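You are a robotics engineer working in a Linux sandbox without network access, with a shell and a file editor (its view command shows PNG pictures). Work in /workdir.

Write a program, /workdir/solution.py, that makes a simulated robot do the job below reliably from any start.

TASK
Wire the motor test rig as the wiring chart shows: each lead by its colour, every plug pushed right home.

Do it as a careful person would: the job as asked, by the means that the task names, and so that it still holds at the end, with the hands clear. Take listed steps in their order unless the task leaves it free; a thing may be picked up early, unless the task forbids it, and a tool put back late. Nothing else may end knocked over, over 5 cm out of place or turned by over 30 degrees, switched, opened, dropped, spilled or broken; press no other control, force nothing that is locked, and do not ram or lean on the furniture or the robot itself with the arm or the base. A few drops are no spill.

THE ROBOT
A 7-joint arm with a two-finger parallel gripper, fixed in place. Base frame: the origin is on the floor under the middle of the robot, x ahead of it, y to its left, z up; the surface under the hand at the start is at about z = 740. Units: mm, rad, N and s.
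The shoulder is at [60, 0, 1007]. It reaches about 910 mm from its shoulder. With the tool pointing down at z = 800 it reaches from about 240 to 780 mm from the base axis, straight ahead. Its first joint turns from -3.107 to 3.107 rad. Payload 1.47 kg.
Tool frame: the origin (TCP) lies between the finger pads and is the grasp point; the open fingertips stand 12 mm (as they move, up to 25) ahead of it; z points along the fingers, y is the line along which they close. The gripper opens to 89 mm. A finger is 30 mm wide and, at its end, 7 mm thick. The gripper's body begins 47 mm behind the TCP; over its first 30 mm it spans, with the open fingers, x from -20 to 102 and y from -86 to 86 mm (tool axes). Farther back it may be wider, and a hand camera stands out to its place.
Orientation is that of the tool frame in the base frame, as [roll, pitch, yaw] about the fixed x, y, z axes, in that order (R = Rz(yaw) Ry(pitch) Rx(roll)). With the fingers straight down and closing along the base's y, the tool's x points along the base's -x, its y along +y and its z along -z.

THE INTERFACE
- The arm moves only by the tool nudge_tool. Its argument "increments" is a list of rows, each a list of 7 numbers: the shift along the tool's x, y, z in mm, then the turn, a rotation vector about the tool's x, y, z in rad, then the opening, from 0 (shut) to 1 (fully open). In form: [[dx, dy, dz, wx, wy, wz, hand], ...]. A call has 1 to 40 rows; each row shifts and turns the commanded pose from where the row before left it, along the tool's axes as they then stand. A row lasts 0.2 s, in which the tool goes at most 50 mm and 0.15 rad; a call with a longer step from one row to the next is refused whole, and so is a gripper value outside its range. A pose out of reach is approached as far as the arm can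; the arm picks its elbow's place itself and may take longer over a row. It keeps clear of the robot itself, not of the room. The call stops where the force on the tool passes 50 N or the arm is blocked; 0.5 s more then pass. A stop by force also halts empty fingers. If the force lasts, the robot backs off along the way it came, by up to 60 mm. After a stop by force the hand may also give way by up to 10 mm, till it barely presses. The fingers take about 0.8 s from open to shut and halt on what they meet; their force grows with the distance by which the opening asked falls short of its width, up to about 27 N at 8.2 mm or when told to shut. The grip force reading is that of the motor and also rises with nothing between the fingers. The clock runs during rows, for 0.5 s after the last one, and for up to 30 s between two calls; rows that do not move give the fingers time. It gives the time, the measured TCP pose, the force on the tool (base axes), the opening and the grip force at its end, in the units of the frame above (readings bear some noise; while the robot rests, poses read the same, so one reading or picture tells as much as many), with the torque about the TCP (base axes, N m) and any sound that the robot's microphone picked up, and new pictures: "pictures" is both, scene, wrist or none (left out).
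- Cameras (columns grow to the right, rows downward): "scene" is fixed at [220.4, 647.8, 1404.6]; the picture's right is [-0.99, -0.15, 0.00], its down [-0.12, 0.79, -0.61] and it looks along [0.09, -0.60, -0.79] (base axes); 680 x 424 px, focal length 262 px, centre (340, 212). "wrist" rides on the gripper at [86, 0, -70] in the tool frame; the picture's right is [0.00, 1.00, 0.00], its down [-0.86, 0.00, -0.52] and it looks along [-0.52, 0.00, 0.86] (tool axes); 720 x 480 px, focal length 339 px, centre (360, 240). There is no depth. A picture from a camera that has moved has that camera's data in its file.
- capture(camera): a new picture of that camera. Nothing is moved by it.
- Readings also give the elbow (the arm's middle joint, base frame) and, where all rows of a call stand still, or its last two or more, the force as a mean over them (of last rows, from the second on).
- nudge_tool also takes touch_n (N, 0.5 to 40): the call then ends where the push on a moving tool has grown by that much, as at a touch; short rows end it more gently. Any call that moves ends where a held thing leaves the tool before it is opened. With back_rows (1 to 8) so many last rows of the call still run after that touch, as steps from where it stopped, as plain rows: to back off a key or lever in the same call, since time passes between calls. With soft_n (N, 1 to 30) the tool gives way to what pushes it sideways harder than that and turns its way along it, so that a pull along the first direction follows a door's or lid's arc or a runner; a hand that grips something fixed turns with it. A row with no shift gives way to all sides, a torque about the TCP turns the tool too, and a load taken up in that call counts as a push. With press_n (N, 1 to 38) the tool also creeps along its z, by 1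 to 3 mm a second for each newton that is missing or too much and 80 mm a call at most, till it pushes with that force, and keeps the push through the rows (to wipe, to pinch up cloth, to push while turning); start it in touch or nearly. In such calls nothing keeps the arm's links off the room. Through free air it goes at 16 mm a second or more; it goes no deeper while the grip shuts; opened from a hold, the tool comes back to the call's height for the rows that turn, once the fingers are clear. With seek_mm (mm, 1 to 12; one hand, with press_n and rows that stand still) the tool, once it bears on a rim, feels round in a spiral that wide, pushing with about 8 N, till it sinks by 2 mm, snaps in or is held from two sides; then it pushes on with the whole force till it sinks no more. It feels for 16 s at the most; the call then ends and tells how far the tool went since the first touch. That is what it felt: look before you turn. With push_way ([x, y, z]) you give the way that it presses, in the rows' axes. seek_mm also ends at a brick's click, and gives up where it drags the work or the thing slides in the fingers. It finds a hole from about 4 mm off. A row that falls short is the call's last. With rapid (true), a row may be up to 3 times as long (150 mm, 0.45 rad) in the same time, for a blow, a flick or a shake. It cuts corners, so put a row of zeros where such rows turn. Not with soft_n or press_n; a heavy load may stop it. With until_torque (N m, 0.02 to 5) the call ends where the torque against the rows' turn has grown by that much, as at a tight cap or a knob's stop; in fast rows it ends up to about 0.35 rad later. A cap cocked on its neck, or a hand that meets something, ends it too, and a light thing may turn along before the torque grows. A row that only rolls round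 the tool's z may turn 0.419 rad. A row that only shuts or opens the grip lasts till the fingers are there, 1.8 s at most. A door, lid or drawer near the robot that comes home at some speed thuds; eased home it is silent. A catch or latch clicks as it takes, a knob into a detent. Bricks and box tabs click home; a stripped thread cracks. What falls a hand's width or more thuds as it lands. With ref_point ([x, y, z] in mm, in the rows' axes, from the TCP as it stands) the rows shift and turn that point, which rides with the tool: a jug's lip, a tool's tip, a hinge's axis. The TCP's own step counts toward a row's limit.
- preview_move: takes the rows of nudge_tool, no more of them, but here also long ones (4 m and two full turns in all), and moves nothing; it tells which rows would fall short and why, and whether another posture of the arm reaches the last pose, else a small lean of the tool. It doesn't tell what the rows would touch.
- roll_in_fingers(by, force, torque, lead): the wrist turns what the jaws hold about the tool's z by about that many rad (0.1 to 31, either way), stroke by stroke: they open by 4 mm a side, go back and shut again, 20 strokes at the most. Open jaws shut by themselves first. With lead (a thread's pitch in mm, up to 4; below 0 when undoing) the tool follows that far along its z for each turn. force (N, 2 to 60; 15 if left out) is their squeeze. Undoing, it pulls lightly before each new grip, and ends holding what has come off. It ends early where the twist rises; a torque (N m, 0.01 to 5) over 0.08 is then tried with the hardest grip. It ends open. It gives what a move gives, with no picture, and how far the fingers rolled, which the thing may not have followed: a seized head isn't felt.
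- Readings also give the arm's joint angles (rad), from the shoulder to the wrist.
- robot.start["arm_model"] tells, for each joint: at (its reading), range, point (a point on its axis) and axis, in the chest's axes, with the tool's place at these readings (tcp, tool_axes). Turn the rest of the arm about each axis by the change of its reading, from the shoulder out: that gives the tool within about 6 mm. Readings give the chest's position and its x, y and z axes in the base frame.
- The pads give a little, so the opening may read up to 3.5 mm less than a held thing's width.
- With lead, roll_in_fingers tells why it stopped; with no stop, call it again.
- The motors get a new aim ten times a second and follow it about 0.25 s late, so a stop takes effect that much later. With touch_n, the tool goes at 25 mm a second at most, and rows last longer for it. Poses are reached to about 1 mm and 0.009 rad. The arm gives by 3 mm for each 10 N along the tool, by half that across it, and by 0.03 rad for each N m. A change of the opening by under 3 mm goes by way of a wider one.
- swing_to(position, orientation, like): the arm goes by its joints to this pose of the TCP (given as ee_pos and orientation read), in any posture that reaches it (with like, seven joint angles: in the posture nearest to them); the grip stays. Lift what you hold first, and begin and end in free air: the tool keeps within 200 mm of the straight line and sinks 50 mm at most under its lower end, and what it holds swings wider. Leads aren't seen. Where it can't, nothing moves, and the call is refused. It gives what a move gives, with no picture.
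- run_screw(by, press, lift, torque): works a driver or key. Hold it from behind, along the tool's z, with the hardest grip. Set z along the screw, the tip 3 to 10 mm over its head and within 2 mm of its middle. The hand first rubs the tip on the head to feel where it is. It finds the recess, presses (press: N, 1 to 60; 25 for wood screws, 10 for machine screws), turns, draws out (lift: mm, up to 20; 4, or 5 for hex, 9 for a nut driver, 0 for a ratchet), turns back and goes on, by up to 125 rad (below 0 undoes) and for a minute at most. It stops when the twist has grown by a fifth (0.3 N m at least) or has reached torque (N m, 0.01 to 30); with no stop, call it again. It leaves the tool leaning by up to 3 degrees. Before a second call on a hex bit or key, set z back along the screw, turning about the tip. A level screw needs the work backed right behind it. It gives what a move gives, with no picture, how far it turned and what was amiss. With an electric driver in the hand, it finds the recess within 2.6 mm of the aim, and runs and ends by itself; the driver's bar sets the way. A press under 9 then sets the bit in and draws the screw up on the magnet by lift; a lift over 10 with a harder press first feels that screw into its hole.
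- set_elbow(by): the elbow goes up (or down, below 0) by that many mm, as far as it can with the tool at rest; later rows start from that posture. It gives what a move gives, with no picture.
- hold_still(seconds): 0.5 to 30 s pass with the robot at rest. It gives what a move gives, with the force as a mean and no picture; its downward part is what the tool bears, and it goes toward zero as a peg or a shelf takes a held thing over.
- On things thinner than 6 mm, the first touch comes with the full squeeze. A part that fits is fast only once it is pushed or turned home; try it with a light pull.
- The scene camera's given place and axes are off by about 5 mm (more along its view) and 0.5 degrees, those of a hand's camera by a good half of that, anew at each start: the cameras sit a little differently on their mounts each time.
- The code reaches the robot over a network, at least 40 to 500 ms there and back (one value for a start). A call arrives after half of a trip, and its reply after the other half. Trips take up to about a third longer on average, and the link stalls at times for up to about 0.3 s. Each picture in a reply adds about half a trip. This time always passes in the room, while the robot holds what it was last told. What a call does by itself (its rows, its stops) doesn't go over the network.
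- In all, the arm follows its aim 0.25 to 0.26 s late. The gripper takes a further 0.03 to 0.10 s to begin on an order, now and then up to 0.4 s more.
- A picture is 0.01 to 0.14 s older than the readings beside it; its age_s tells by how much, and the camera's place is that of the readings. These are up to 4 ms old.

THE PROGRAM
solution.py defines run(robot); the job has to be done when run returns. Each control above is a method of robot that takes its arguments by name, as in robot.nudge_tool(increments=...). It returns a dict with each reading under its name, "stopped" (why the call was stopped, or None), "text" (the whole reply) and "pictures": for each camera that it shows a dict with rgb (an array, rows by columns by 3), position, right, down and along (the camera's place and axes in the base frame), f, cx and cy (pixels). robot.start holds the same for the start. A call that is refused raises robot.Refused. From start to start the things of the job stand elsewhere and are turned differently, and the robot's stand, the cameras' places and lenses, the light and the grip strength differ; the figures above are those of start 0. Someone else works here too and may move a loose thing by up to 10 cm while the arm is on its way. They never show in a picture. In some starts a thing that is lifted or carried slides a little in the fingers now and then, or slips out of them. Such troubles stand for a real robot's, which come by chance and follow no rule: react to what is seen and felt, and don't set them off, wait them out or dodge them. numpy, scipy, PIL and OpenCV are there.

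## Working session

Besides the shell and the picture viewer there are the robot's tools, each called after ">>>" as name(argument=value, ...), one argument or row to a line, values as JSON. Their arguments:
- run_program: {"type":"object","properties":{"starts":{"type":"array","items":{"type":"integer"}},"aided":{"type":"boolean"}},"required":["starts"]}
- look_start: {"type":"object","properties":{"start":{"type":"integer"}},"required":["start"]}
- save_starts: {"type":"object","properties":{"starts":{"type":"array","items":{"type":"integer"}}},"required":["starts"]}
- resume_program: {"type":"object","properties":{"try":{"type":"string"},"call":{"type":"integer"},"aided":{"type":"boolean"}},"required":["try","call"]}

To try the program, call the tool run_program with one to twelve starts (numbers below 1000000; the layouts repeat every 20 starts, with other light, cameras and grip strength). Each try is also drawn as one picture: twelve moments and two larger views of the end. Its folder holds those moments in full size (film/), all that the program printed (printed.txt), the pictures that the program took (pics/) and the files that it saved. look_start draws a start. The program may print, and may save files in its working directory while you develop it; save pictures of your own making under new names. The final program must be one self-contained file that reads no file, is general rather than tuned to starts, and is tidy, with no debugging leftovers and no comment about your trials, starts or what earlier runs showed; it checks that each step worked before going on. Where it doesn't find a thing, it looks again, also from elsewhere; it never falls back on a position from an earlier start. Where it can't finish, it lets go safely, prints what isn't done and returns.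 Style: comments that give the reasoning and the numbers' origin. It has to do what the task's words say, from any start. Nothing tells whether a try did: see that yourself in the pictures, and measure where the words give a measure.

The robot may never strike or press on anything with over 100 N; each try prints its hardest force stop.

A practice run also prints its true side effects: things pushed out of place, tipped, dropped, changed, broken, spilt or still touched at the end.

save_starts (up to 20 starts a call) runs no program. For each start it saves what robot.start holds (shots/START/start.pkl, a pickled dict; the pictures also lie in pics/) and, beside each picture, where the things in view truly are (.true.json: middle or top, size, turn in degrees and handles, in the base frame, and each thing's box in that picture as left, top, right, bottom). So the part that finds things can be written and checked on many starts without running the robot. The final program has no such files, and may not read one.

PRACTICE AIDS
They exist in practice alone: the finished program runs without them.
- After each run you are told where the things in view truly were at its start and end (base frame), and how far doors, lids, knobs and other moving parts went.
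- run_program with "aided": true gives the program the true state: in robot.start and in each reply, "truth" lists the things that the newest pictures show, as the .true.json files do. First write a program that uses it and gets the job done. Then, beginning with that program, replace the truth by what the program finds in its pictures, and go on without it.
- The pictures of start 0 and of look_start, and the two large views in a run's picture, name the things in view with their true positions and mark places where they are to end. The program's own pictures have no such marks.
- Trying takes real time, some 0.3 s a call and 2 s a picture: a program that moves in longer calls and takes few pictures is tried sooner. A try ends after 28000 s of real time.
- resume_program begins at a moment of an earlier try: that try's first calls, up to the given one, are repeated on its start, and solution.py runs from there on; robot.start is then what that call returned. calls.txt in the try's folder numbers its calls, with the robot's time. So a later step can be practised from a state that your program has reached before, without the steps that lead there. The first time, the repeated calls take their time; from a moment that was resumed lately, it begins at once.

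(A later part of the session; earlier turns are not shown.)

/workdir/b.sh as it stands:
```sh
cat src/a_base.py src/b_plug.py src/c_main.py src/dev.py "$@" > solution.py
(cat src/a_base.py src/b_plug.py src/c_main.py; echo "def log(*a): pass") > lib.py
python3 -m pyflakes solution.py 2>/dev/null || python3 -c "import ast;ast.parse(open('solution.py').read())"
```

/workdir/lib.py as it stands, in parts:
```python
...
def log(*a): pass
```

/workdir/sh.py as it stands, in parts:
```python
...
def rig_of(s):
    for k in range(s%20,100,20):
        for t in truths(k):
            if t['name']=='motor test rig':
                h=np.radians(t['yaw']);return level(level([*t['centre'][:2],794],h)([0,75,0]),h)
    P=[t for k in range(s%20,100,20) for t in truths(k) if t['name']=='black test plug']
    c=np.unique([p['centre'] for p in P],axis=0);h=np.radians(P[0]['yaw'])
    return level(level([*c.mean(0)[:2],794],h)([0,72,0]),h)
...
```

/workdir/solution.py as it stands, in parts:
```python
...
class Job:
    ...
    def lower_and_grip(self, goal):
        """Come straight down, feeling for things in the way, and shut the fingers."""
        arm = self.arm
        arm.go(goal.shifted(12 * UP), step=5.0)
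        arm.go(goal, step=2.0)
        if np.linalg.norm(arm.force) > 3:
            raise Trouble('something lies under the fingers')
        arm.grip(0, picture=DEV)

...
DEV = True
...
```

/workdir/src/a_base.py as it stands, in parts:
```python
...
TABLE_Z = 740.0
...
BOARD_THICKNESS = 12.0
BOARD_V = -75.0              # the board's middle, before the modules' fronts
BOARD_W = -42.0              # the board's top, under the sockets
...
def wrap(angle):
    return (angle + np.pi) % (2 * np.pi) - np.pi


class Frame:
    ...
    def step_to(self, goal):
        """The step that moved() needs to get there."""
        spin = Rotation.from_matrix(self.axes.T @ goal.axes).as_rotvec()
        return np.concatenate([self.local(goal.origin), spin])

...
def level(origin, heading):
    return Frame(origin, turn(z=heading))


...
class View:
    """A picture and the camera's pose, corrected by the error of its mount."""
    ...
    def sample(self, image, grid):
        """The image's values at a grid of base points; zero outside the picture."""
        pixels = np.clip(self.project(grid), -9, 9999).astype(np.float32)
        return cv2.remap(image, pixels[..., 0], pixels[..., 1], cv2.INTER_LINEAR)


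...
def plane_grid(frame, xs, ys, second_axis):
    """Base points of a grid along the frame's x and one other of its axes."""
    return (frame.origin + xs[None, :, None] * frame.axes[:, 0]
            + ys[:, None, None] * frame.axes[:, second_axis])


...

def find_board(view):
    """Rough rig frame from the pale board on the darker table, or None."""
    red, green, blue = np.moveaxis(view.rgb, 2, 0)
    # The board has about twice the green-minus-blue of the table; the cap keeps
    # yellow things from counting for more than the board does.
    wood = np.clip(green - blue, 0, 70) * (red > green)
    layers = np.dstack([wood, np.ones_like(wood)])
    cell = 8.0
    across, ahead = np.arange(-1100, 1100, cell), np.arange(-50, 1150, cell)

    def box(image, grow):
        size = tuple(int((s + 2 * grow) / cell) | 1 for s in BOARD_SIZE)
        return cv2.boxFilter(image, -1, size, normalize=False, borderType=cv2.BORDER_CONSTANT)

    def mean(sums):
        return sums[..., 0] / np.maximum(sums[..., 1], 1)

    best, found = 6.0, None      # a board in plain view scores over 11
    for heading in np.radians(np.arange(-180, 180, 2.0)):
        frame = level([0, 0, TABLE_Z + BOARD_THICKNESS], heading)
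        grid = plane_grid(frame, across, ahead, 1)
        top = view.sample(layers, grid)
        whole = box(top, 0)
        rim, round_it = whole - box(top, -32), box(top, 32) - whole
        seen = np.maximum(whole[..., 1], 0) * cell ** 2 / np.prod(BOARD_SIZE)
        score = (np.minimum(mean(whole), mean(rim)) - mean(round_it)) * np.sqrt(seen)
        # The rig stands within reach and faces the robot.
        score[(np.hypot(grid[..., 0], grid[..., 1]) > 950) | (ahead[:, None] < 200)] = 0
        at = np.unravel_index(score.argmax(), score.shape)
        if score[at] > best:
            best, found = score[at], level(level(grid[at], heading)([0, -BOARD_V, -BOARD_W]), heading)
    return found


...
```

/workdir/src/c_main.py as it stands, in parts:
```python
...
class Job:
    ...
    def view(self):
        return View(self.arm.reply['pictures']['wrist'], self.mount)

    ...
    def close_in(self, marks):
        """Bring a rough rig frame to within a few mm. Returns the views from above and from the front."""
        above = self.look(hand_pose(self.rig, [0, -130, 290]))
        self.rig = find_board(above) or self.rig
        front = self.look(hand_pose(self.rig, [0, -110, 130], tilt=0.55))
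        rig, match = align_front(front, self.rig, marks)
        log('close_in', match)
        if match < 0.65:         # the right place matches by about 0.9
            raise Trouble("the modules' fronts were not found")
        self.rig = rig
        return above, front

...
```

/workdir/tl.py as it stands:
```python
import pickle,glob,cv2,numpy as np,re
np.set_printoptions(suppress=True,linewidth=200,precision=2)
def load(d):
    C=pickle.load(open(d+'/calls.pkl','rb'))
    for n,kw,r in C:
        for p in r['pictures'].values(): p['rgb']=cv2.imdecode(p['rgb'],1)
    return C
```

```bash
cd /workdir && for s in 23 30 36; do echo == $s; awk '/DROP/{n++} {print}' runs/016_start$s/log.txt | grep -n "DROP\|TROUBLE\|^plugs yellow\|^draw\|truth wide" | awk 'f||/plugs yellow/{f=1;print}' | head -32 | cut -c1-170; done
```

```text
== 23
508:plugs yellow [(array([-301.9,  -74.2,  -36. ]), 2), (array([-237.7,  -74.5,  -36. ]), -3)]
509:    truth wide [-302.38  -71.22  -36.  ] 0 90 tool [-30.65  31.   166.77]
510:    truth wide [-238.03  -71.93  -36.  ] 0 90 tool [-29.94 -33.35 167.  ]
555:plugs yellow [(array([-297.8,  -72. ,  -36. ]), 21)]
556:    truth wide [-298.97  -69.8   -36.  ] 23 90 tool [-30.26  28.6  165.39]
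557:    truth wide [-176.03  -13.01    0.  ] 0 89 tool [-86.98 -94.39 129.48]
575:DROP 2 0.93 [-35.81 -53.91  55.8 ]
578:TROUBLE DROP
589:plugs yellow []
590:    truth wide [-37.34 -69.33 -31.  ] 179 71 tool [ -30.16 -233.01  160.11]
591:    truth wide [-176.03  -13.01    0.  ] 0 90 tool [-86.2  -94.19 129.16]
596:plugs yellow []
597:    truth wide [-37.34 -69.33 -31.  ] 179 71 tool [ -31.15 -223.59  160.08]
598:    truth wide [-176.03  -13.01    0.  ] 0 90 tool [-87.13 -84.73 129.19]
603:plugs yellow [(array([-38.2, -70. , -36. ]), -40)]
604:    truth wide [-37.34 -69.33 -31.  ] 179 71 tool [-30.94 -93.62 161.59]
605:    truth wide [-176.03  -13.01    0.  ] 0 90 tool [-86.92  45.24 130.7 ]
606:TROUBLE the plug lies too near the modules
627:TROUBLE no free stretch of the cable was seen
638:plugs yellow []
639:    truth wide [-37.34 -69.33 -31.  ] 179 71 tool [ -29.7  -232.8   159.05]
640:    truth wide [-176.03  -13.01    0.  ] 0 90 tool [-85.68 -93.99 127.99]
645:plugs yellow []
646:    truth wide [-37.34 -69.33 -31.  ] 179 71 tool [ -32.   -222.54  161.15]
647:    truth wide [-176.03  -13.01    0.  ] 0 90 tool [-87.98 -83.72 130.09]
652:plugs yellow [(array([-48.4, -80.8, -36. ]), 135), (array([-28.1, -59.8, -36. ]), -45)]
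653:    truth wide [-37.34 -69.33 -31.  ] 179 71 tool [-32.57 -93.69 161.99]
654:    truth wide [-176.03  -13.01    0.  ] 0 90 tool [-88.55  45.17 131.1 ]
655:TROUBLE the plug lies too near the modules
676:draw [-138.   -165.17  -37.3 ] -30.0 [-327.5 -210.   -34.3]
683:TROUBLE stopped in row 7: the force on the tool changed by as much as was asked; the commanded pose now lies on the row's line, as far along as the tool got
694:plugs yellow [(array([-29.8, -73.1, -36. ]), -26)]
== 30
370:plugs yellow [(array([-301.7,  -75.2,  -36. ]), 2), (array([-237.3,  -75.3,  -36. ]), -2)]
371:    truth wide [-302.28  -73.6   -36.  ] 0 90 tool [-26.05  31.57 166.7 ]
372:    truth wide [-238.28  -72.82  -36.  ] 0 90 tool [-26.88 -32.44 166.6 ]
421:plugs yellow [(array([-297.3,  -72.6,  -36. ]), 18)]
422:    truth wide [-298.27  -70.61  -36.  ] 20 90 tool [-29.48  28.19 166.96]
423:    truth wide [-175.06  -12.05    0.  ] 0 90 tool [-88.43 -94.85 131.  ]
441:DROP 2 0.83 [-67.42 -58.33  55.9 ]
444:TROUBLE DROP
455:plugs yellow [(array([-52.6, -43.4, -36. ]), -78)]
456:    truth wide [-76.23 -59.4   -6.  ] -77 80 tool [ -40.55 -190.45  136.02]
457:    truth wide [-175.06  -12.05    0.  ] 0 90 tool [-87.36 -91.4  129.48]
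458:TROUBLE the plug lies too near the modules
468:draw [-202.17  -57.5   -37.3 ] -60.0 [-387.08 -107.5   -34.3 ]
476:TROUBLE the fingers shut to 0.0 mm, which is no cable
487:plugs yellow [(array([-53.9, -49.8, -36. ]), -81)]
488:    truth wide [-73.29 -62.05 -13.  ] -80 71 tool [ -38.98 -196.36  142.29]
489:    truth wide [-176.09  -12.64    0.  ] 0 90 tool [-88.42 -93.49 129.91]
490:TROUBLE the plug lies too near the modules
502:draw [-199.17  -60.5   -37.3 ] -60.0 [-382.72 -110.5   -34.3 ]
510:TROUBLE the fingers shut to 0.0 mm, which is no cable
521:plugs yellow []
522:    truth wide [-70.32 -70.07 -20.  ] -82 67 tool [ -29.48 -199.39  151.18]
523:    truth wide [-176.09  -12.64    0.  ] 0 90 tool [-86.65 -93.45 131.35]
528:plugs yellow [(array([-59.4, -62.4, -36. ]), -81)]
529:    truth wide [-70.32 -70.07 -20.  ] -82 67 tool [ -30.   -189.29  150.4 ]
530:    truth wide [-176.09  -12.64    0.  ] 0 90 tool [-87.17 -83.35 130.57]
531:TROUBLE the plug lies too near the modules
543:draw [-196.17  -68.    -37.3 ] -60.0 [-374.27 -118.    -34.3 ]
551:TROUBLE the fingers shut to 0.2 mm, which is no cable
562:plugs yellow [(array([-59.4, -62.2, -36. ]), -78)]
563:    truth wide [-70.32 -70.07 -20.  ] -78 68 tool [ -30.39 -198.01  149.48]
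564:    truth wide [-176.09  -12.64    0.  ] 0 90 tool [-87.99 -92.3  129.65]
== 36
454:plugs yellow [(array([-303.1,  -75.6,  -36. ]), 3), (array([-238.3,  -75.8,  -36. ]), -2)]
455:    truth wide [-303.4   -74.08  -36.  ] 0 90 tool [-27.33  32.63 167.42]
456:    truth wide [-239.05  -73.35  -36.  ] 0 90 tool [-27.7  -31.72 167.19]
497:plugs yellow [(array([-298.5,  -73.3,  -36. ]), 18)]
498:    truth wide [-299.16  -71.25  -36.  ] 18 90 tool [-28.57  28.04 165.52]
499:    truth wide [-176.14  -13.22    0.  ] 0 89 tool [-86.53 -94.99 129.44]
517:DROP 2 0.85 [-60.58 -59.    56.2 ]
520:TROUBLE DROP
531:plugs yellow []
532:    truth wide [-74.3  -55.61   0.  ] -47 97 tool [ -44.04 -195.27  130.13]
533:    truth wide [-176.14  -13.22    0.  ] 0 90 tool [-86.48 -93.46 129.59]
538:plugs yellow []
539:    truth wide [-74.3  -55.61   0.  ] -47 97 tool [ -44.61 -184.94  131.09]
540:    truth wide [-176.14  -13.22    0.  ] 0 90 tool [-87.06 -83.13 130.55]
545:plugs yellow [(array([-62.8, -31.5, -36. ]), -51)]
546:    truth wide [-74.3  -55.61   0.  ] -47 97 tool [-42.58 -55.9  129.33]
547:    truth wide [-176.14  -13.22    0.  ] 0 90 tool [-85.02  45.91 128.8 ]
548:TROUBLE the plug lies too near the modules
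564:TROUBLE no free stretch of the cable was seen
575:plugs yellow []
576:    truth wide [-74.3  -55.61   0.  ] -47 97 tool [ -42.46 -199.4   127.7 ]
577:    truth wide [-176.14  -13.22    0.  ] 0 90 tool [-84.4  -97.38 128.07]
582:plugs yellow []
583:    truth wide [-74.3  -55.61   0.  ] -47 97 tool [ -45.35 -184.87  131.23]
584:    truth wide [-176.14  -13.22    0.  ] 0 90 tool [-87.39 -82.89 131.  ]
589:plugs yellow [(array([-61.1, -30.2, -36. ]), -48)]
590:    truth wide [-74.3  -55.61   0.  ] -47 97 tool [-45.57 -54.9  133.25]
591:    truth wide [-176.14  -13.22    0.  ] 0 90 tool [-87.61  47.08 133.02]
592:TROUBLE the plug lies too near the modules
611:TROUBLE no free stretch of the cable was seen
622:plugs yellow [(array([-47.2, -36.2, -36. ]), -48)]
623:    truth wide [-74.3  -55.61   0.  ] -47 97 tool [ -45.2  -195.48  129.03]
```

```bash
cd /workdir && python3 - <<'E'
import tl,cv2,numpy as np,re
ims=[]
for s,lines in ((23,(603,627)),(30,(455,468)),(36,(545,564))):
    d=f'runs/016_start{s}';C=tl.load(d);L=open(d+'/log.txt').read().split('\n')
    for ln in lines:
        k=[int(l.split()[1]) for l in L[:ln] if l.startswith('#') and 'PIC' in l][-1]
        im=C[k][2]['pictures']['wrist']['rgb'][...,::-1].copy()
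        im=np.clip(255*(im/255.)**0.8,0,255).astype(np.uint8)
        cv2.putText(im,f'{s}:{k}',(5,25),0,0.8,(0,255,255),2);ims.append(im)
cv2.imwrite('/tmp/m.png',np.vstack([np.hstack(ims[i:i+2]) for i in range(0,len(ims),2)]))
E
```

```text
(no output)
```

View /tmp/m.png

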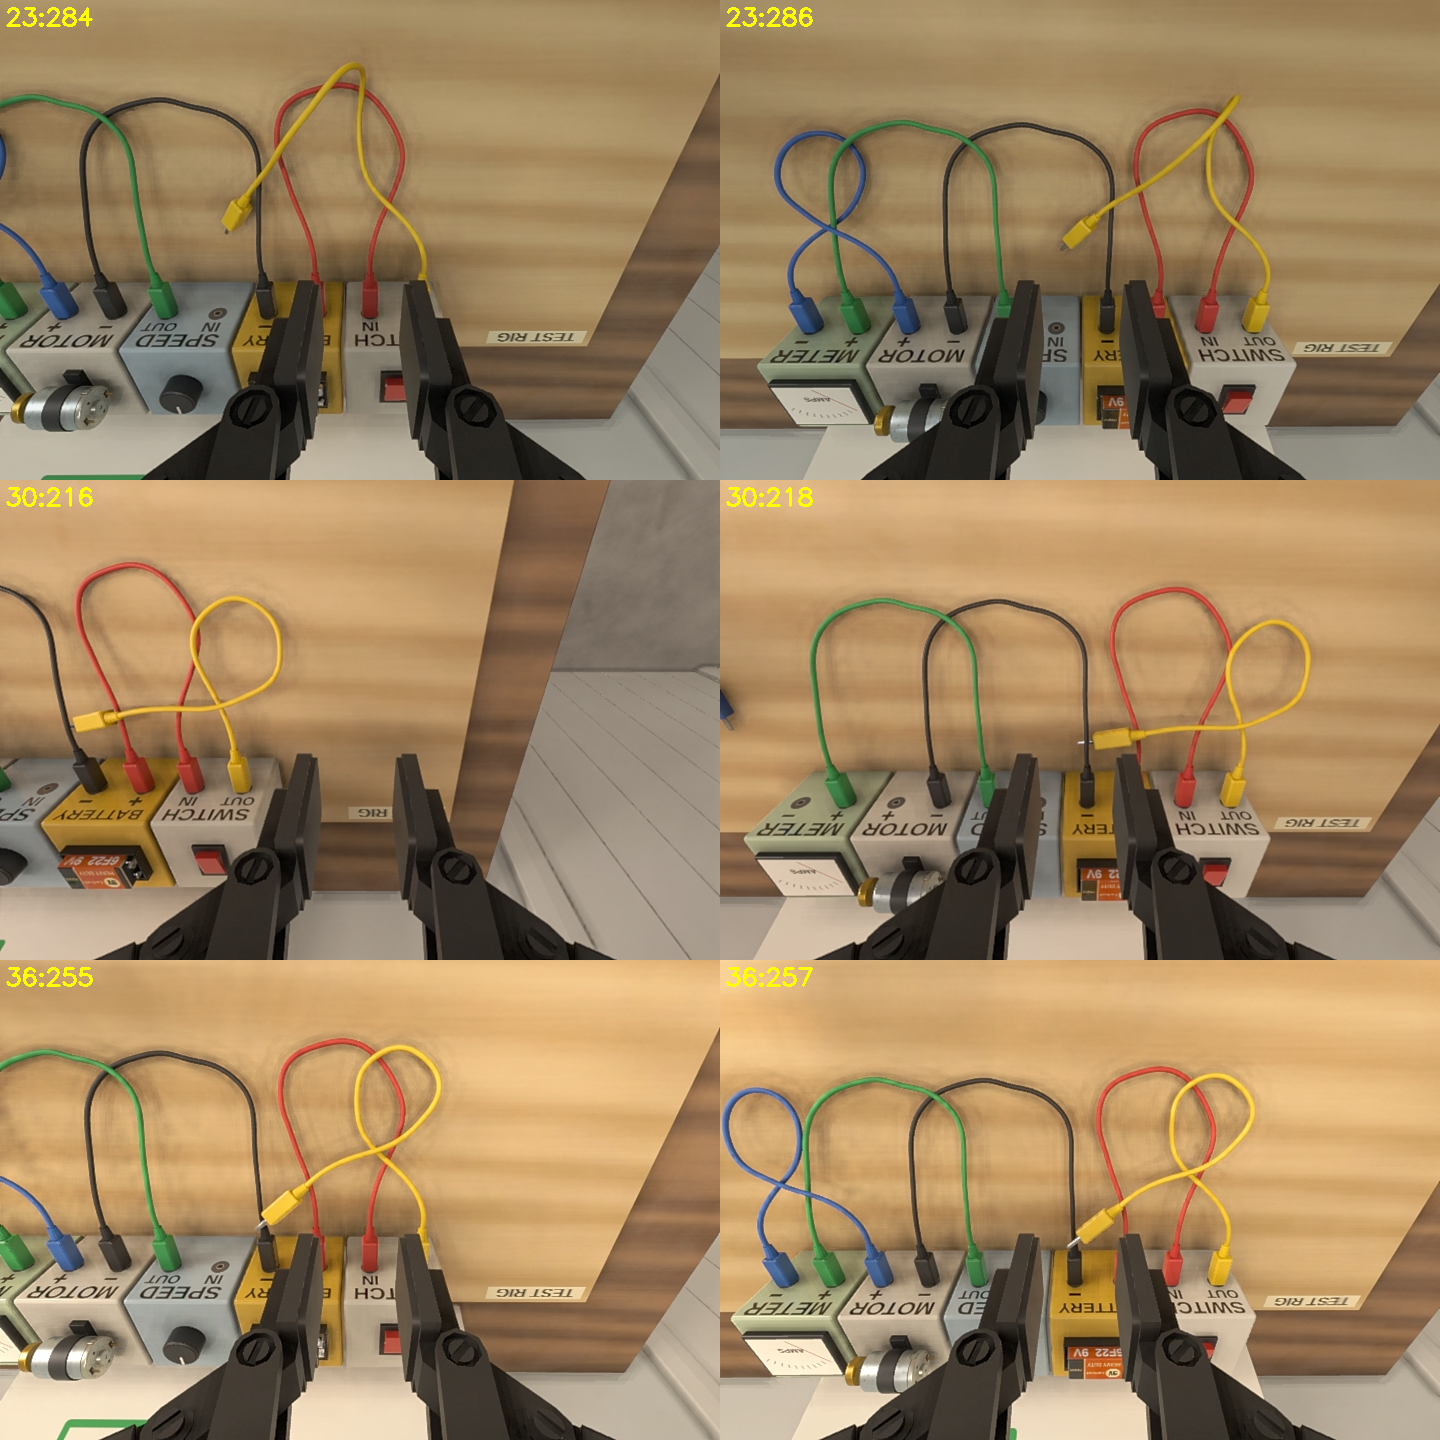

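```bash
cd /workdir && cp -r src src_v4 && python3 - <<'E'
p='src/a_base.py';s=open(p).read()
s=s.replace('''def find_board(view):
    """Rough rig frame from the pale board on the darker table, or None."""
    red, green, blue = np.moveaxis(view.rgb, 2, 0)
    # The board has about twice the green-minus-blue of the table; the cap keeps
    # yellow things from counting for more than the board does.
    wood = np.clip(green - blue, 0, 70) * (red > green)
''','''def find_board(view, near=None):
    """Rough rig frame from the pale board on the darker table, or None.

    With near, only frames like that one count, and its height is kept.
    """
    red, green, blue = np.moveaxis(view.rgb, 2, 0)
    # The board has about twice the green-minus-blue of the table; the cap keeps
    # yellow things from counting for more than the board does. Its red is 1.3 times
    # its green, which a colour cast may bring down to 1; green things have far less.
    wood = np.clip(green - blue, 0, 70) * (red > 0.8 * green)
''')
s=s.replace('''    for heading in np.radians(np.arange(-180, 180, 2.0)):
        frame = level([0, 0, TABLE_Z + BOARD_THICKNESS], heading)
        grid''','''    middle = near([0, BOARD_V, BOARD_W]) if near else [0, 0, TABLE_Z + BOARD_THICKNESS]
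    for heading in np.radians(np.arange(-180, 180, 2.0)):
        if near and abs(wrap(heading - near.heading)) > 0.5:
            continue
        grid''')
s=s.replace("grid = plane_grid(frame, across, ahead, 1)\n        top = view.sample(layers","grid = plane_grid(level([0, 0, middle[2]], heading), across, ahead, 1)\n        top = view.sample(layers")
s=s.replace('''| (ahead[:, None] < 200)] = 0
''','''| (ahead[:, None] < 200)] = 0
        if near:
            score[np.linalg.norm(grid - middle, axis=2) > 200] = 0
''')
open(p,'w').write(s)
p='src/c_main.py';s=open(p).read()
s=s.replace("find_board(above) or self.rig","find_board(above, self.rig) or self.rig")
open(p,'w').write(s)
E
sh b.sh && sed -n '/^def find_board/,/return found/p' solution.py && python3 - <<'E'
from sh import *
import tl
C=tl.load('runs/016_start22');r=rig_of(2)
a=find_board(View(C[1][2]['pictures']['scene']));print(r.step_to(a))
b=find_board(View(C[5][2]['pictures']['wrist']),a);print(r.step_to(b))
E
```

```text
def find_board(view, near=None):
    """Rough rig frame from the pale board on the darker table, or None.

    With near, only frames like that one count, and its height is kept.
    """
    red, green, blue = np.moveaxis(view.rgb, 2, 0)
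    # The board has about twice the green-minus-blue of the table; the cap keeps
    # yellow things from counting for more than the board does. Its red is 1.3 times
    # its green, which a colour cast may bring down to 1; green things have far less.
    wood = np.clip(green - blue, 0, 70) * (red > 0.8 * green)
    layers = np.dstack([wood, np.ones_like(wood)])
    cell = 8.0
    across, ahead = np.arange(-1100, 1100, cell), np.arange(-50, 1150, cell)

    def box(image, grow):
        size = tuple(int((s + 2 * grow) / cell) | 1 for s in BOARD_SIZE)
        return cv2.boxFilter(image, -1, size, normalize=False, borderType=cv2.BORDER_CONSTANT)

    def mean(sums):
        return sums[..., 0] / np.maximum(sums[..., 1], 1)

    best, found = 6.0, None      # a board in plain view scores over 11
    middle = near([0, BOARD_V, BOARD_W]) if near else [0, 0, TABLE_Z + BOARD_THICKNESS]
    for heading in np.radians(np.arange(-180, 180, 2.0)):
        if near and abs(wrap(heading - near.heading)) > 0.5:
            continue
        grid = plane_grid(level([0, 0, middle[2]], heading), across, ahead, 1)
        top = view.sample(layers, grid)
        whole = box(top, 0)
        rim, round_it = whole - box(top, -32), box(top, 32) - whole
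        seen = np.maximum(whole[..., 1], 0) * cell ** 2 / np.prod(BOARD_SIZE)
        score = (np.minimum(mean(whole), mean(rim)) - mean(round_it)) * np.sqrt(seen)
        # The rig stands within reach and faces the robot.
        score[(np.hypot(grid[..., 0], grid[..., 1]) > 950) | (ahead[:, None] < 200)] = 0
        if near:
            score[np.linalg.norm(grid - middle, axis=2) > 200] = 0
        at = np.unravel_index(score.argmax(), score.shape)
        if score[at] > best:
            best, found = score[at], level(level(grid[at], heading)([0, -BOARD_V, -BOARD_W]), heading)
    return found
[ 10.88 -25.96   0.     0.     0.    -0.09]
[ 1.32 -4.58  0.    0.    0.    0.02]
```

```bash
cd /workdir && cat > final.py <<'E'
"""build the clean solution.py"""
import re,ast,sys
s=''.join(open(f'src/{n}.py').read() for n in ('a_base','b_plug','c_main'))
s=''.join(l for l in s.splitlines(True) if not re.match(r'\s*(log|truth)\(',l))
s=s.replace(', picture=DEV','')
assert 'DEV' not in s and 'truth' not in s and not re.search(r'(?<!np\.)\blog\(',s)
t=ast.parse(s)
names=[n.id for n in ast.walk(t) if isinstance(n,ast.Name) and isinstance(n.ctx,ast.Load)]+[n.attr for n in ast.walk(t) if isinstance(n,ast.Attribute) and isinstance(n.ctx,ast.Load)]
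for n in ast.walk(t):
    if isinstance(n,(ast.FunctionDef,ast.ClassDef)) and n.name not in names and not n.name.startswith('__'): print('unused def',n.name)
    if isinstance(n,ast.Name) and isinstance(n.ctx,ast.Store) and n.id not in names and n.id!='_': print('unused name',n.id,n.lineno)
    if isinstance(n,ast.alias) and (n.asname or n.name) not in names: print('unused import',n.name)
for f in ast.walk(t):
    if isinstance(f,ast.FunctionDef):
        L={n.id for n in ast.walk(f) if isinstance(n,ast.Name) and isinstance(n.ctx,ast.Load)}
        for n in ast.walk(f):
            if isinstance(n,ast.Name) and isinstance(n.ctx,ast.Store) and n.id not in L and n.id!='_': print('unused local',f.name,n.id)
            if isinstance(n,ast.arg) and n.arg not in L and n.arg!='self': print('unused arg',f.name,n.arg)
for i,l in enumerate(s.splitlines(),1):
    if len(l)>120: print('long',i,len(l))
open(sys.argv[1] if len(sys.argv)>1 else 'solution.py','w').write(s)
print(len(s.splitlines()),'lines')
E
python3 final.py /tmp/clean.py; sh b.sh
```

```text
1208 lines
```

>>> run_program(
  starts=[22,2000,2101,2203,2304,2405,2506,2607,2708,2809,2910,3011],
  aided=false,
)

```text
start 22: the program ran to its end; ended at 681 s after 257 calls; force stops 0; side effects: none; picture: runs/019_start22/film.png
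truly, at the start (base frame, mm): red test lead middle [291.0, 496.0, 755.0]; red test plug middle [337.0, 587.0, 758.0], turned -45.0 degrees; red test plug middle [382.0, 542.0, 758.0], turned -45.0 degrees; yellow test lead middle [195.0, 591.0, 755.0]; yellow test plug middle [241.0, 682.0, 758.0], turned -45.0 degrees; yellow test plug middle [286.0, 637.0, 758.0], turned -45.0 degrees; green test lead middle [482.0, 305.0, 755.0]; green test plug middle [527.0, 396.0, 758.0], turned -45.0 degrees; green test plug middle [573.0, 351.0, 758.0], turned -45.0 degrees; blue test lead middle [578.0, 209.0, 755.0]; blue test plug middle [623.0, 300.0, 758.0], turned -45.0 degrees; blue test plug middle [668.0, 255.0, 758.0], turned -45.0 degrees; black test lead middle [386.0, 400.0, 755.0]; black test plug middle [432.0, 491.0, 758.0], turned -45.0 degrees; black test plug middle [477.0, 446.0, 758.0], turned -45.0 degrees; motor test rig middle [453.0, 467.0, 801.0], turned -45.0 degrees
truly, at the end (base frame, mm): red test lead middle [349.0, 529.0, 773.0]; red test plug middle [401.0, 609.0, 794.0], turned -45.0 degrees; red test plug middle [429.0, 580.0, 794.0], turned -45.0 degrees; yellow test lead middle [372.0, 522.0, 788.0]; yellow test plug middle [484.0, 525.0, 794.0], turned -45.0 degrees; yellow test plug middle [374.0, 635.0, 794.0], turned -45.0 degrees; green test lead middle [487.0, 391.0, 774.0]; green test plug middle [511.0, 498.0, 794.0], turned -45.0 degrees; green test plug middle [594.0, 415.0, 794.0], turned -45.0 degrees; blue test lead middle [532.0, 363.0, 778.0]; blue test plug middle [621.0, 388.0, 794.0], turned -45.0 degrees; blue test plug middle [566.0, 443.0, 794.0], turned -45.0 degrees; black test lead middle [432.0, 446.0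, 773.0]; black test plug middle [456.0, 553.0, 794.0], turned -45.0 degrees; black test plug middle [539.0, 470.0, 794.0], turned -45.0 degrees; motor test rig middle [453.0, 467.0, 801.0], turned -45.0 degrees
All ten plugs are home.

start 2000: the program ran to its end; ended at 703 s after 269 calls; force stops 0; side effects: none; picture: runs/019_start2000/film.png
truly, at the start (base frame, mm): red test lead middle [150.0, 425.0, 755.0]; red test plug middle [195.0, 516.0, 758.0], turned -45.0 degrees; red test plug middle [240.0, 471.0, 758.0], turned -45.0 degrees; yellow test lead middle [54.0, 521.0, 755.0]; yellow test plug middle [100.0, 612.0, 758.0], turned -45.0 degrees; yellow test plug middle [145.0, 566.0, 758.0], turned -45.0 degrees; green test lead middle [340.0, 234.0, 755.0]; green test plug middle [386.0, 325.0, 758.0], turned -45.0 degrees; green test plug middle [431.0, 280.0, 758.0], turned -45.0 degrees; blue test lead middle [436.0, 139.0, 755.0]; blue test plug middle [482.0, 230.0, 758.0], turned -45.0 degrees; blue test plug middle [527.0, 185.0, 758.0], turned -45.0 degrees; black test lead middle [245.0, 330.0, 755.0]; black test plug middle [291.0, 421.0, 758.0], turned -45.0 degrees; black test plug middle [336.0, 375.0, 758.0], turned -45.0 degrees; motor test rig middle [311.0, 396.0, 801.0], turned -45.0 degrees
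truly, at the end (base frame, mm): red test lead middle [208.0, 458.0, 773.0]; red test plug middle [259.0, 538.0, 794.0], turned -45.0 degrees; red test plug middle [287.0, 510.0, 794.0], turned -45.0 degrees; yellow test lead middle [231.0, 451.0, 787.0]; yellow test plug middle [343.0, 455.0, 794.0], turned -45.0 degrees; yellow test plug middle [232.0, 565.0, 794.0], turned -45.0 degrees; green test lead middle [345.0, 321.0, 773.0]; green test plug middle [370.0, 428.0, 794.0], turned -45.0 degrees; green test plug middle [453.0, 344.0, 794.0], turned -45.0 degrees; blue test lead middle [394.0, 285.0, 781.0]; blue test plug middle [480.0, 317.0, 794.0], turned -45.0 degrees; blue test plug middle [425.0, 372.0, 794.0], turned -45.0 degrees; black test lead middle [291.0, 375.0, 773.0]; black test plug middle [314.0, 483.0, 794.0], turned -45.0 degrees; black test plug middle [398.0, 399.0, 794.0], turned -45.0 degrees; motor test rig middle [312.0, 397.0, 801.0], turned -45.0 degrees
All ten plugs are home.

start 2101: the program ran to its end; ended at 685 s after 271 calls; force stops 0; side effects: none; picture: runs/019_start2101/film.png
truly, at the start (base frame, mm): red test lead middle [135.0, 434.0, 755.0]; red test plug middle [179.0, 525.0, 758.0], turned -45.0 degrees; red test plug middle [225.0, 480.0, 758.0], turned -45.0 degrees; yellow test lead middle [38.0, 528.0, 755.0]; yellow test plug middle [83.0, 620.0, 758.0], turned -45.0 degrees; yellow test plug middle [129.0, 575.0, 758.0], turned -45.0 degrees; green test lead middle [327.0, 244.0, 755.0]; green test plug middle [372.0, 336.0, 758.0], turned -45.0 degrees; green test plug middle [418.0, 291.0, 758.0], turned -45.0 degrees; blue test lead middle [424.0, 150.0, 755.0]; blue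 test plug middle [468.0, 241.0, 758.0], turned -45.0 degrees; blue test plug middle [514.0, 196.0, 758.0], turned -45.0 degrees; black test lead middle [231.0, 339.0, 755.0]; black test plug middle [276.0, 430.0, 758.0], turned -45.0 degrees; black test plug middle [321.0, 385.0, 758.0], turned -45.0 degrees; motor test rig middle [296.0, 406.0, 801.0], turned -45.0 degrees
truly, at the end (base frame, mm): red test lead middle [193.0, 467.0, 773.0]; red test plug middle [243.0, 547.0, 794.0], turned -45.0 degrees; red test plug middle [272.0, 519.0, 794.0], turned -45.0 degrees; yellow test lead middle [215.0, 460.0, 790.0]; yellow test plug middle [327.0, 465.0, 794.0], turned -45.0 degrees; yellow test plug middle [216.0, 574.0, 794.0], turned -44.0 degrees; green test lead middle [331.0, 330.0, 774.0]; green test plug middle [354.0, 438.0, 794.0], turned -44.0 degrees; green test plug middle [439.0, 355.0, 794.0], turned -45.0 degrees; blue test lead middle [377.0, 302.0, 778.0]; blue test plug middle [466.0, 329.0, 794.0], turned -45.0 degrees; blue test plug middle [410.0, 383.0, 794.0], turned -44.0 degrees; black test lead middle [276.0, 385.0, 773.0]; black test plug middle [299.0, 493.0, 794.0], turned -44.0 degrees; black test plug middle [383.0, 410.0, 794.0], turned -45.0 degrees; motor test rig middle [297.0, 406.0, 801.0], turned -45.0 degrees
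All ten plugs are home.

start 2203: the program ran to its end; ended at 782 s after 268 calls; force stops 0; side effects: none; picture: runs/019_start2203/film.png
truly, at the start (base frame, mm): red test lead middle [250.0, 307.0, 755.0]; red test plug middle [296.0, 398.0, 758.0], turned -45.0 degrees; red test plug middle [341.0, 353.0, 758.0], turned -45.0 degrees; yellow test lead middle [155.0, 403.0, 755.0]; yellow test plug middle [201.0, 494.0, 758.0], turned -45.0 degrees; yellow test plug middle [246.0, 448.0, 758.0], turned -45.0 degrees; green test lead middle [441.0, 116.0, 755.0]; green test plug middle [487.0, 207.0, 758.0], turned -45.0 degrees; green test plug middle [532.0, 161.0, 758.0], turned -45.0 degrees; blue test lead middle [537.0, 20.0, 755.0]; blue test plug middle [582.0, 111.0, 758.0], turned -45.0 degrees; blue test plug middle [627.0, 66.0, 758.0], turned -45.0 degrees; black test lead middle [345.0, 211.0, 755.0]; black test plug middle [391.0, 302.0, 758.0], turned -45.0 degrees; black test plug middle [437.0, 257.0, 758.0], turned -45.0 degrees
truly, at the end (base frame, mm): red test lead middle [309.0, 340.0, 773.0]; red test plug middle [360.0, 420.0, 794.0], turned -45.0 degrees; red test plug middle [389.0, 391.0, 794.0], turned -45.0 degrees; yellow test lead middle [331.0, 333.0, 788.0]; yellow test plug middle [444.0, 336.0, 794.0], turned -45.0 degrees; yellow test plug middle [334.0, 447.0, 794.0], turned -45.0 degrees; green test lead middle [446.0, 202.0, 774.0]; green test plug middle [470.0, 309.0, 794.0], turned -45.0 degrees; green test plug middle [554.0, 226.0, 794.0], turned -45.0 degrees; blue test lead middle [492.0, 173.0, 778.0]; blue test plug middle [580.0, 199.0, 794.0], turned -45.0 degrees; blue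 test plug middle [526.0, 254.0, 794.0], turned -45.0 degrees; black test lead middle [391.0, 257.0, 773.0]; black test plug middle [415.0, 364.0, 794.0], turned -45.0 degrees; black test plug middle [499.0, 281.0, 794.0], turned -45.0 degrees; motor test rig middle [412.0, 278.0, 801.0], turned -45.0 degrees
All ten plugs are home.

start 2304: the program ran to its end; ended at 704 s after 257 calls; force stops 0; side effects: none; picture: runs/019_start2304/film.png
truly, at the start (base frame, mm): red test lead middle [252.0, 461.0, 755.0]; red test plug middle [298.0, 552.0, 758.0], turned -46.0 degrees; red test plug middle [343.0, 506.0, 758.0], turned -46.0 degrees; yellow test lead middle [157.0, 558.0, 755.0]; yellow test plug middle [204.0, 648.0, 758.0], turned -46.0 degrees; yellow test plug middle [249.0, 602.0, 758.0], turned -46.0 degrees; green test lead middle [441.0, 268.0, 755.0]; green test plug middle [487.0, 359.0, 758.0], turned -46.0 degrees; green test plug middle [532.0, 313.0, 758.0], turned -46.0 degrees; blue test lead middle [536.0, 172.0, 755.0]; blue test plug middle [582.0, 263.0, 758.0], turned -46.0 degrees; blue test plug middle [627.0, 217.0, 758.0], turned -46.0 degrees; black test lead middle [346.0, 365.0, 755.0]; black test plug middle [393.0, 455.0, 758.0], turned -46.0 degrees; black test plug middle [438.0, 410.0, 758.0], turned -46.0 degrees
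truly, at the end (base frame, mm): red test lead middle [311.0, 493.0, 773.0]; red test plug middle [363.0, 573.0, 794.0], turned -46.0 degrees; red test plug middle [391.0, 544.0, 794.0], turned -46.0 degrees; yellow test lead middle [333.0, 487.0, 787.0]; yellow test plug middle [445.0, 489.0, 794.0], turned -46.0 degrees; yellow test plug middle [336.0, 600.0, 794.0], turned -45.0 degrees; green test lead middle [447.0, 354.0, 774.0]; green test plug middle [472.0, 462.0, 794.0], turned -45.0 degrees; green test plug middle [554.0, 377.0, 794.0], turned -46.0 degrees; blue test lead middle [492.0, 325.0, 778.0]; blue test plug middle [581.0, 350.0, 794.0], turned -46.0 degrees; blue test plug middle [526.0, 406.0, 794.0], turned -45.0 degrees; black test lead middle [392.0, 410.0, 773.0]; black test plug middle [417.0, 517.0, 794.0], turned -45.0 degrees; black test plug middle [500.0, 433.0, 794.0], turned -46.0 degrees; motor test rig middle [414.0, 431.0, 801.0], turned -46.0 degrees
All ten plugs are home.

start 2405: the program ran to its end; ended at 736 s after 274 calls; force stops 0; side effects: none; picture: runs/019_start2405/film.png
truly, at the start (base frame, mm): red test lead middle [255.0, 452.0, 755.0]; red test plug middle [302.0, 542.0, 758.0], turned -46.0 degrees; red test plug middle [347.0, 496.0, 758.0], turned -46.0 degrees; yellow test lead middle [161.0, 549.0, 755.0]; yellow test plug middle [208.0, 639.0, 758.0], turned -46.0 degrees; yellow test plug middle [252.0, 593.0, 758.0], turned -46.0 degrees; green test lead middle [444.0, 258.0, 755.0]; green test plug middle [491.0, 349.0, 758.0], turned -46.0 degrees; green test plug middle [535.0, 303.0, 758.0], turned -46.0 degrees; blue test lead middle [538.0, 162.0, 755.0];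 blue test plug middle [585.0, 252.0, 758.0], turned -46.0 degrees; blue test plug middle [629.0, 206.0, 758.0], turned -46.0 degrees; black test lead middle [349.0, 355.0, 755.0]; black test plug middle [396.0, 446.0, 758.0], turned -46.0 degrees; black test plug middle [441.0, 400.0, 758.0], turned -46.0 degrees; motor test rig middle [417.0, 421.0, 801.0], turned -46.0 degrees
truly, at the end (base frame, mm): red test lead middle [314.0, 484.0, 773.0]; red test plug middle [366.0, 563.0, 794.0], turned -46.0 degrees; red test plug middle [394.0, 534.0, 794.0], turned -46.0 degrees; yellow test lead middle [336.0, 477.0, 787.0]; yellow test plug middle [449.0, 479.0, 794.0], turned -46.0 degrees; yellow test plug middle [340.0, 590.0, 794.0], turned -45.0 degrees; green test lead middle [450.0, 344.0, 774.0]; green test plug middle [475.0, 451.0, 794.0], turned -46.0 degrees; green test plug middle [558.0, 367.0, 794.0], turned -46.0 degrees; blue test lead middle [495.0, 315.0, 778.0]; blue test plug middle [584.0, 340.0, 794.0], turned -46.0 degrees; blue test plug middle [530.0, 396.0, 794.0], turned -46.0 degrees; black test lead middle [396.0, 400.0, 773.0]; black test plug middle [421.0, 507.0, 794.0], turned -46.0 degrees; black test plug middle [503.0, 423.0, 794.0], turned -46.0 degrees; motor test rig middle [417.0, 421.0, 801.0], turned -46.0 degrees
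All ten plugs are home.

start 2506: the program ran to its end; ended at 795 s after 258 calls; force stops 0; side effects: none; picture: runs/019_start2506/film.png
truly, at the start (base frame, mm): red test lead middle [295.0, 343.0, 755.0]; red test plug middle [342.0, 434.0, 758.0], turned -45.0 degrees; red test plug middle [387.0, 389.0, 758.0], turned -45.0 degrees; yellow test lead middle [200.0, 440.0, 755.0]; yellow test plug middle [247.0, 530.0, 758.0], turned -45.0 degrees; yellow test plug middle [292.0, 485.0, 758.0], turned -45.0 degrees; green test lead middle [485.0, 152.0, 755.0]; green test plug middle [531.0, 242.0, 758.0], turned -45.0 degrees; green test plug middle [576.0, 197.0, 758.0], turned -45.0 degrees; blue test lead middle [581.0, 56.0, 755.0]; blue test plug middle [626.0, 146.0, 758.0], turned -45.0 degrees; blue test plug middle [671.0, 101.0, 758.0], turned -45.0 degrees; black test lead middle [390.0, 248.0, 755.0]; black test plug middle [436.0, 338.0, 758.0], turned -45.0 degrees; black test plug middle [482.0, 293.0, 758.0], turned -45.0 degrees; motor test rig middle [457.0, 314.0, 801.0], turned -45.0 degrees
truly, at the end (base frame, mm): red test lead middle [354.0, 376.0, 773.0]; red test plug middle [406.0, 456.0, 794.0], turned -45.0 degrees; red test plug middle [434.0, 427.0, 794.0], turned -45.0 degrees; yellow test lead middle [378.0, 369.0, 788.0]; yellow test plug middle [489.0, 372.0, 794.0], turned -45.0 degrees; yellow test plug middle [379.0, 483.0, 794.0], turned -45.0 degrees; green test lead middle [490.0, 238.0, 773.0]; green test plug middle [516.0, 345.0, 794.0], turned -45.0 degrees; green test plug middle [599.0, 261.0, 794.0], turned -46.0 degrees; blue test lead middle [540.0, 203.0, 781.0]; blue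 test plug middle [625.0, 234.0, 794.0], turned -46.0 degrees; blue test plug middle [571.0, 289.0, 794.0], turned -45.0 degrees; black test lead middle [436.0, 293.0, 773.0]; black test plug middle [461.0, 400.0, 794.0], turned -45.0 degrees; black test plug middle [544.0, 316.0, 794.0], turned -45.0 degrees; motor test rig middle [458.0, 314.0, 801.0], turned -45.0 degrees
truly, parts that move: light switch rocker turns from -7 (shut) to 7 (open) degrees: 7 at the start, 7 to 7 on the way, 7 at the end
All ten plugs are home.

start 2607: the program ran to its end; ended at 700 s after 264 calls; force stops 0; side effects: none; picture: runs/019_start2607/film.png
truly, at the start (base frame, mm): red test lead middle [329.0, 448.0, 755.0]; red test plug middle [374.0, 539.0, 758.0], turned -44.0 degrees; red test plug middle [420.0, 495.0, 758.0], turned -44.0 degrees; yellow test lead middle [233.0, 542.0, 755.0]; yellow test plug middle [277.0, 634.0, 758.0], turned -44.0 degrees; yellow test plug middle [323.0, 589.0, 758.0], turned -44.0 degrees; green test lead middle [522.0, 259.0, 755.0]; green test plug middle [567.0, 351.0, 758.0], turned -44.0 degrees; green test plug middle [613.0, 306.0, 758.0], turned -44.0 degrees; blue test lead middle [620.0, 165.0, 755.0]; blue test plug middle [664.0, 257.0, 758.0], turned -44.0 degrees; blue test plug middle [710.0, 212.0, 758.0], turned -44.0 degrees; black test lead middle [426.0, 354.0, 755.0]; black test plug middle [470.0, 445.0, 758.0], turned -44.0 degrees; black test plug middle [516.0, 401.0, 758.0], turned -44.0 degrees
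truly, at the end (base frame, mm): red test lead middle [387.0, 481.0, 773.0]; red test plug middle [438.0, 562.0, 794.0], turned -44.0 degrees; red test plug middle [466.0, 534.0, 794.0], turned -44.0 degrees; yellow test lead middle [410.0, 475.0, 787.0]; yellow test plug middle [522.0, 480.0, 794.0], turned -45.0 degrees; yellow test plug middle [410.0, 588.0, 794.0], turned -44.0 degrees; green test lead middle [526.0, 346.0, 773.0]; green test plug middle [549.0, 453.0, 794.0], turned -44.0 degrees; green test plug middle [634.0, 371.0, 794.0], turned -44.0 degrees; blue test lead middle [576.0, 311.0, 782.0]; blue test plug middle [661.0, 344.0, 794.0], turned -44.0 degrees; blue test plug middle [605.0, 398.0, 794.0], turned -44.0 degrees; black test lead middle [471.0, 400.0, 773.0]; black test plug middle [493.0, 507.0, 794.0], turned -44.0 degrees; black test plug middle [578.0, 425.0, 794.0], turned -44.0 degrees; motor test rig middle [492.0, 421.0, 801.0], turned -44.0 degrees
All ten plugs are home.

start 2708: the program ran to its end; ended at 740 s after 250 calls; force stops 0; side effects: none; picture: runs/019_start2708/film.png
truly, at the start (base frame, mm): red test lead middle [281.0, 496.0, 755.0]; red test plug middle [327.0, 587.0, 758.0], turned -45.0 degrees; red test plug middle [372.0, 541.0, 758.0], turned -45.0 degrees; yellow test lead middle [186.0, 592.0, 755.0]; yellow test plug middle [232.0, 683.0, 758.0], turned -45.0 degrees; yellow test plug middle [278.0, 637.0, 758.0], turned -45.0 degrees; green test lead middle [471.0, 304.0, 755.0]; green test plug middle [517.0, 395.0, 758.0], turned -45.0 degrees; green test plug middle [562.0, 349.0, 758.0], turned -45.0 degrees; blue test lead middle [566.0, 208.0, 755.0];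 blue test plug middle [612.0, 299.0, 758.0], turned -45.0 degrees; blue test plug middle [657.0, 253.0, 758.0], turned -45.0 degrees; black test lead middle [376.0, 400.0, 755.0]; black test plug middle [422.0, 491.0, 758.0], turned -45.0 degrees; black test plug middle [467.0, 445.0, 758.0], turned -45.0 degrees
truly, at the end (base frame, mm): red test lead middle [340.0, 529.0, 773.0]; red test plug middle [392.0, 608.0, 794.0], turned -45.0 degrees; red test plug middle [420.0, 580.0, 794.0], turned -45.0 degrees; yellow test lead middle [362.0, 522.0, 787.0]; yellow test plug middle [474.0, 524.0, 794.0], turned -46.0 degrees; yellow test plug middle [365.0, 635.0, 794.0], turned -45.0 degrees; green test lead middle [475.0, 392.0, 774.0]; green test plug middle [501.0, 497.0, 794.0], turned -45.0 degrees; green test plug middle [584.0, 413.0, 794.0], turned -45.0 degrees; blue test lead middle [534.0, 349.0, 780.0]; blue test plug middle [611.0, 386.0, 794.0], turned -45.0 degrees; blue test plug middle [556.0, 442.0, 794.0], turned -45.0 degrees; black test lead middle [422.0, 446.0, 773.0]; black test plug middle [446.0, 553.0, 794.0], turned -45.0 degrees; black test plug middle [529.0, 469.0, 794.0], turned -45.0 degrees; motor test rig middle [443.0, 466.0, 801.0], turned -45.0 degrees
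All ten plugs are home.

start 2809: the program ran to its end; ended at 699 s after 261 calls; force stops 0; side effects: none; picture: runs/019_start2809/film.png
truly, at the start (base frame, mm): red test lead middle [389.0, 389.0, 755.0]; red test plug middle [434.0, 480.0, 758.0], turned -44.0 degrees; red test plug middle [479.0, 435.0, 758.0], turned -44.0 degrees; yellow test lead middle [293.0, 483.0, 755.0]; yellow test plug middle [337.0, 575.0, 758.0], turned -44.0 degrees; yellow test plug middle [383.0, 530.0, 758.0], turned -44.0 degrees; green test lead middle [582.0, 200.0, 755.0]; green test plug middle [627.0, 291.0, 758.0], turned -44.0 degrees; green test plug middle [672.0, 246.0, 758.0], turned -44.0 degrees; blue test lead middle [679.0, 105.0, 755.0]; blue test plug middle [723.0, 197.0, 758.0], turned -44.0 degrees; blue test plug middle [769.0, 152.0, 758.0], turned -44.0 degrees; black test lead middle [485.0, 294.0, 755.0]; black test plug middle [530.0, 386.0, 758.0], turned -44.0 degrees; black test plug middle [576.0, 341.0, 758.0], turned -44.0 degrees
truly, at the end (base frame, mm): red test lead middle [447.0, 422.0, 773.0]; red test plug middle [498.0, 502.0, 794.0], turned -44.0 degrees; red test plug middle [526.0, 474.0, 794.0], turned -44.0 degrees; yellow test lead middle [470.0, 416.0, 787.0]; yellow test plug middle [582.0, 420.0, 794.0], turned -45.0 degrees; yellow test plug middle [471.0, 529.0, 794.0], turned -44.0 degrees; green test lead middle [586.0, 286.0, 773.0]; green test plug middle [609.0, 393.0, 794.0], turned -44.0 degrees; green test plug middle [693.0, 311.0, 794.0], turned -45.0 degrees; blue test lead middle [633.0, 254.0, 783.0]; blue test plug middle [720.0, 284.0, 794.0], turned -45.0 degrees;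 blue test plug middle [665.0, 339.0, 794.0], turned -44.0 degrees; black test lead middle [531.0, 340.0, 773.0]; black test plug middle [553.0, 448.0, 794.0], turned -44.0 degrees; black test plug middle [638.0, 365.0, 794.0], turned -45.0 degrees; motor test rig middle [551.0, 362.0, 801.0], turned -44.0 degrees
All ten plugs are home.

start 2910: the program ran to its end; ended at 749 s after 265 calls; force stops 0; side effects: none; picture: runs/019_start2910/film.png
truly, at the start (base frame, mm): red test lead middle [352.0, 160.0, 755.0]; red test plug middle [449.0, 193.0, 758.0], turned -90.0 degrees; red test plug middle [449.0, 129.0, 758.0], turned -90.0 degrees; yellow test lead middle [352.0, 296.0, 755.0]; yellow test plug middle [448.0, 328.0, 758.0], turned -90.0 degrees; yellow test plug middle [449.0, 264.0, 758.0], turned -90.0 degrees; green test lead middle [353.0, -109.0, 755.0]; green test plug middle [450.0, -77.0, 758.0], turned -90.0 degrees; green test plug middle [450.0, -141.0, 758.0], turned -90.0 degrees; blue test lead middle [354.0, -245.0, 755.0]; blue test plug middle [451.0, -212.0, 758.0], turned -90.0 degrees; blue test plug middle [451.0, -276.0, 758.0], turned -90.0 degrees; black test lead middle [353.0, 26.0, 755.0]; black test plug middle [450.0, 58.0, 758.0], turned -90.0 degrees; black test plug middle [450.0, -6.0, 758.0], turned -90.0 degrees; light switch rocker middle [734.0, 250.0, 1193.0], turned to 7.0 degrees (shut -7.0, open 7.0)
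truly, at the end (base frame, mm): red test lead middle [417.0, 143.0, 773.0]; red test plug middle [510.0, 163.0, 794.0], turned -90.0 degrees; red test plug middle [510.0, 123.0, 794.0], turned -90.0 degrees; yellow test lead middle [428.0, 122.0, 787.0]; yellow test plug middle [510.0, 45.0, 794.0], turned -90.0 degrees; yellow test plug middle [510.0, 201.0, 794.0], turned -90.0 degrees; green test lead middle [418.0, -52.0, 774.0]; green test plug middle [511.0, 7.0, 794.0], turned -90.0 degrees; green test plug middle [511.0, -111.0, 794.0], turned -90.0 degrees; blue test lead middle [430.0, -103.0, 777.0]; blue test plug middle [511.0, -149.0, 794.0], turned -90.0 degrees; blue test plug middle [511.0, -71.0, 794.0], turned -90.0 degrees; black test lead middle [418.0, 26.0, 773.0]; black test plug middle [510.0, 85.0, 794.0], turned -90.0 degrees; black test plug middle [511.0, -33.0, 794.0], turned -90.0 degrees; motor test rig middle [447.0, 26.0, 801.0], turned -90.0 degrees
truly, parts that move: light switch rocker turns from -7 (shut) to 7 (open) degrees: 7 at the start, 7 to 7 on the way, 7 at the end
All ten plugs are home.

start 3011: the program ran to its end; ended at 696 s after 253 calls; force stops 0; side effects: none; picture: runs/019_start3011/film.png
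truly, at the start (base frame, mm): red test lead middle [256.0, 460.0, 755.0]; red test plug middle [301.0, 552.0, 758.0], turned -45.0 degrees; red test plug middle [346.0, 506.0, 758.0], turned -45.0 degrees; yellow test lead middle [160.0, 556.0, 755.0]; yellow test plug middle [206.0, 647.0, 758.0], turned -45.0 degrees; yellow test plug middle [251.0, 602.0, 758.0], turned -45.0 degrees; green test lead middle [446.0, 270.0, 755.0]; green test plug middle [492.0, 361.0, 758.0], turned -45.0 degrees; green test plug middle [537.0, 315.0, 758.0], turned -45.0 degrees; blue test lead middle [542.0, 174.0, 755.0]; blue test plug middle [588.0, 265.0, 758.0], turned -45.0 degrees; blue test plug middle [633.0, 220.0, 758.0], turned -45.0 degrees; black test lead middle [351.0, 365.0, 755.0]; black test plug middle [397.0, 456.0, 758.0], turned -45.0 degrees; black test plug middle [442.0, 411.0, 758.0], turned -45.0 degrees; motor test rig middle [417.0, 431.0, 801.0], turned -45.0 degrees
truly, at the end (base frame, mm): red test lead middle [314.0, 493.0, 773.0]; red test plug middle [365.0, 573.0, 794.0], turned -45.0 degrees; red test plug middle [393.0, 545.0, 794.0], turned -45.0 degrees; yellow test lead middle [337.0, 487.0, 787.0]; yellow test plug middle [448.0, 490.0, 794.0], turned -45.0 degrees; yellow test plug middle [338.0, 600.0, 794.0], turned -45.0 degrees; green test lead middle [450.0, 357.0, 774.0]; green test plug middle [476.0, 463.0, 794.0], turned -45.0 degrees; green test plug middle [559.0, 379.0, 794.0], turned -45.0 degrees; blue test lead middle [509.0, 315.0, 780.0]; blue test plug middle [586.0, 353.0, 794.0], turned -45.0 degrees; blue test plug middle [531.0, 408.0, 794.0], turned -45.0 degrees; black test lead middle [397.0, 411.0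, 773.0]; black test plug middle [420.0, 518.0, 794.0], turned -45.0 degrees; black test plug middle [504.0, 435.0, 794.0], turned -45.0 degrees; motor test rig middle [418.0, 432.0, 801.0], turned -45.0 degrees
All ten plugs are home.
```

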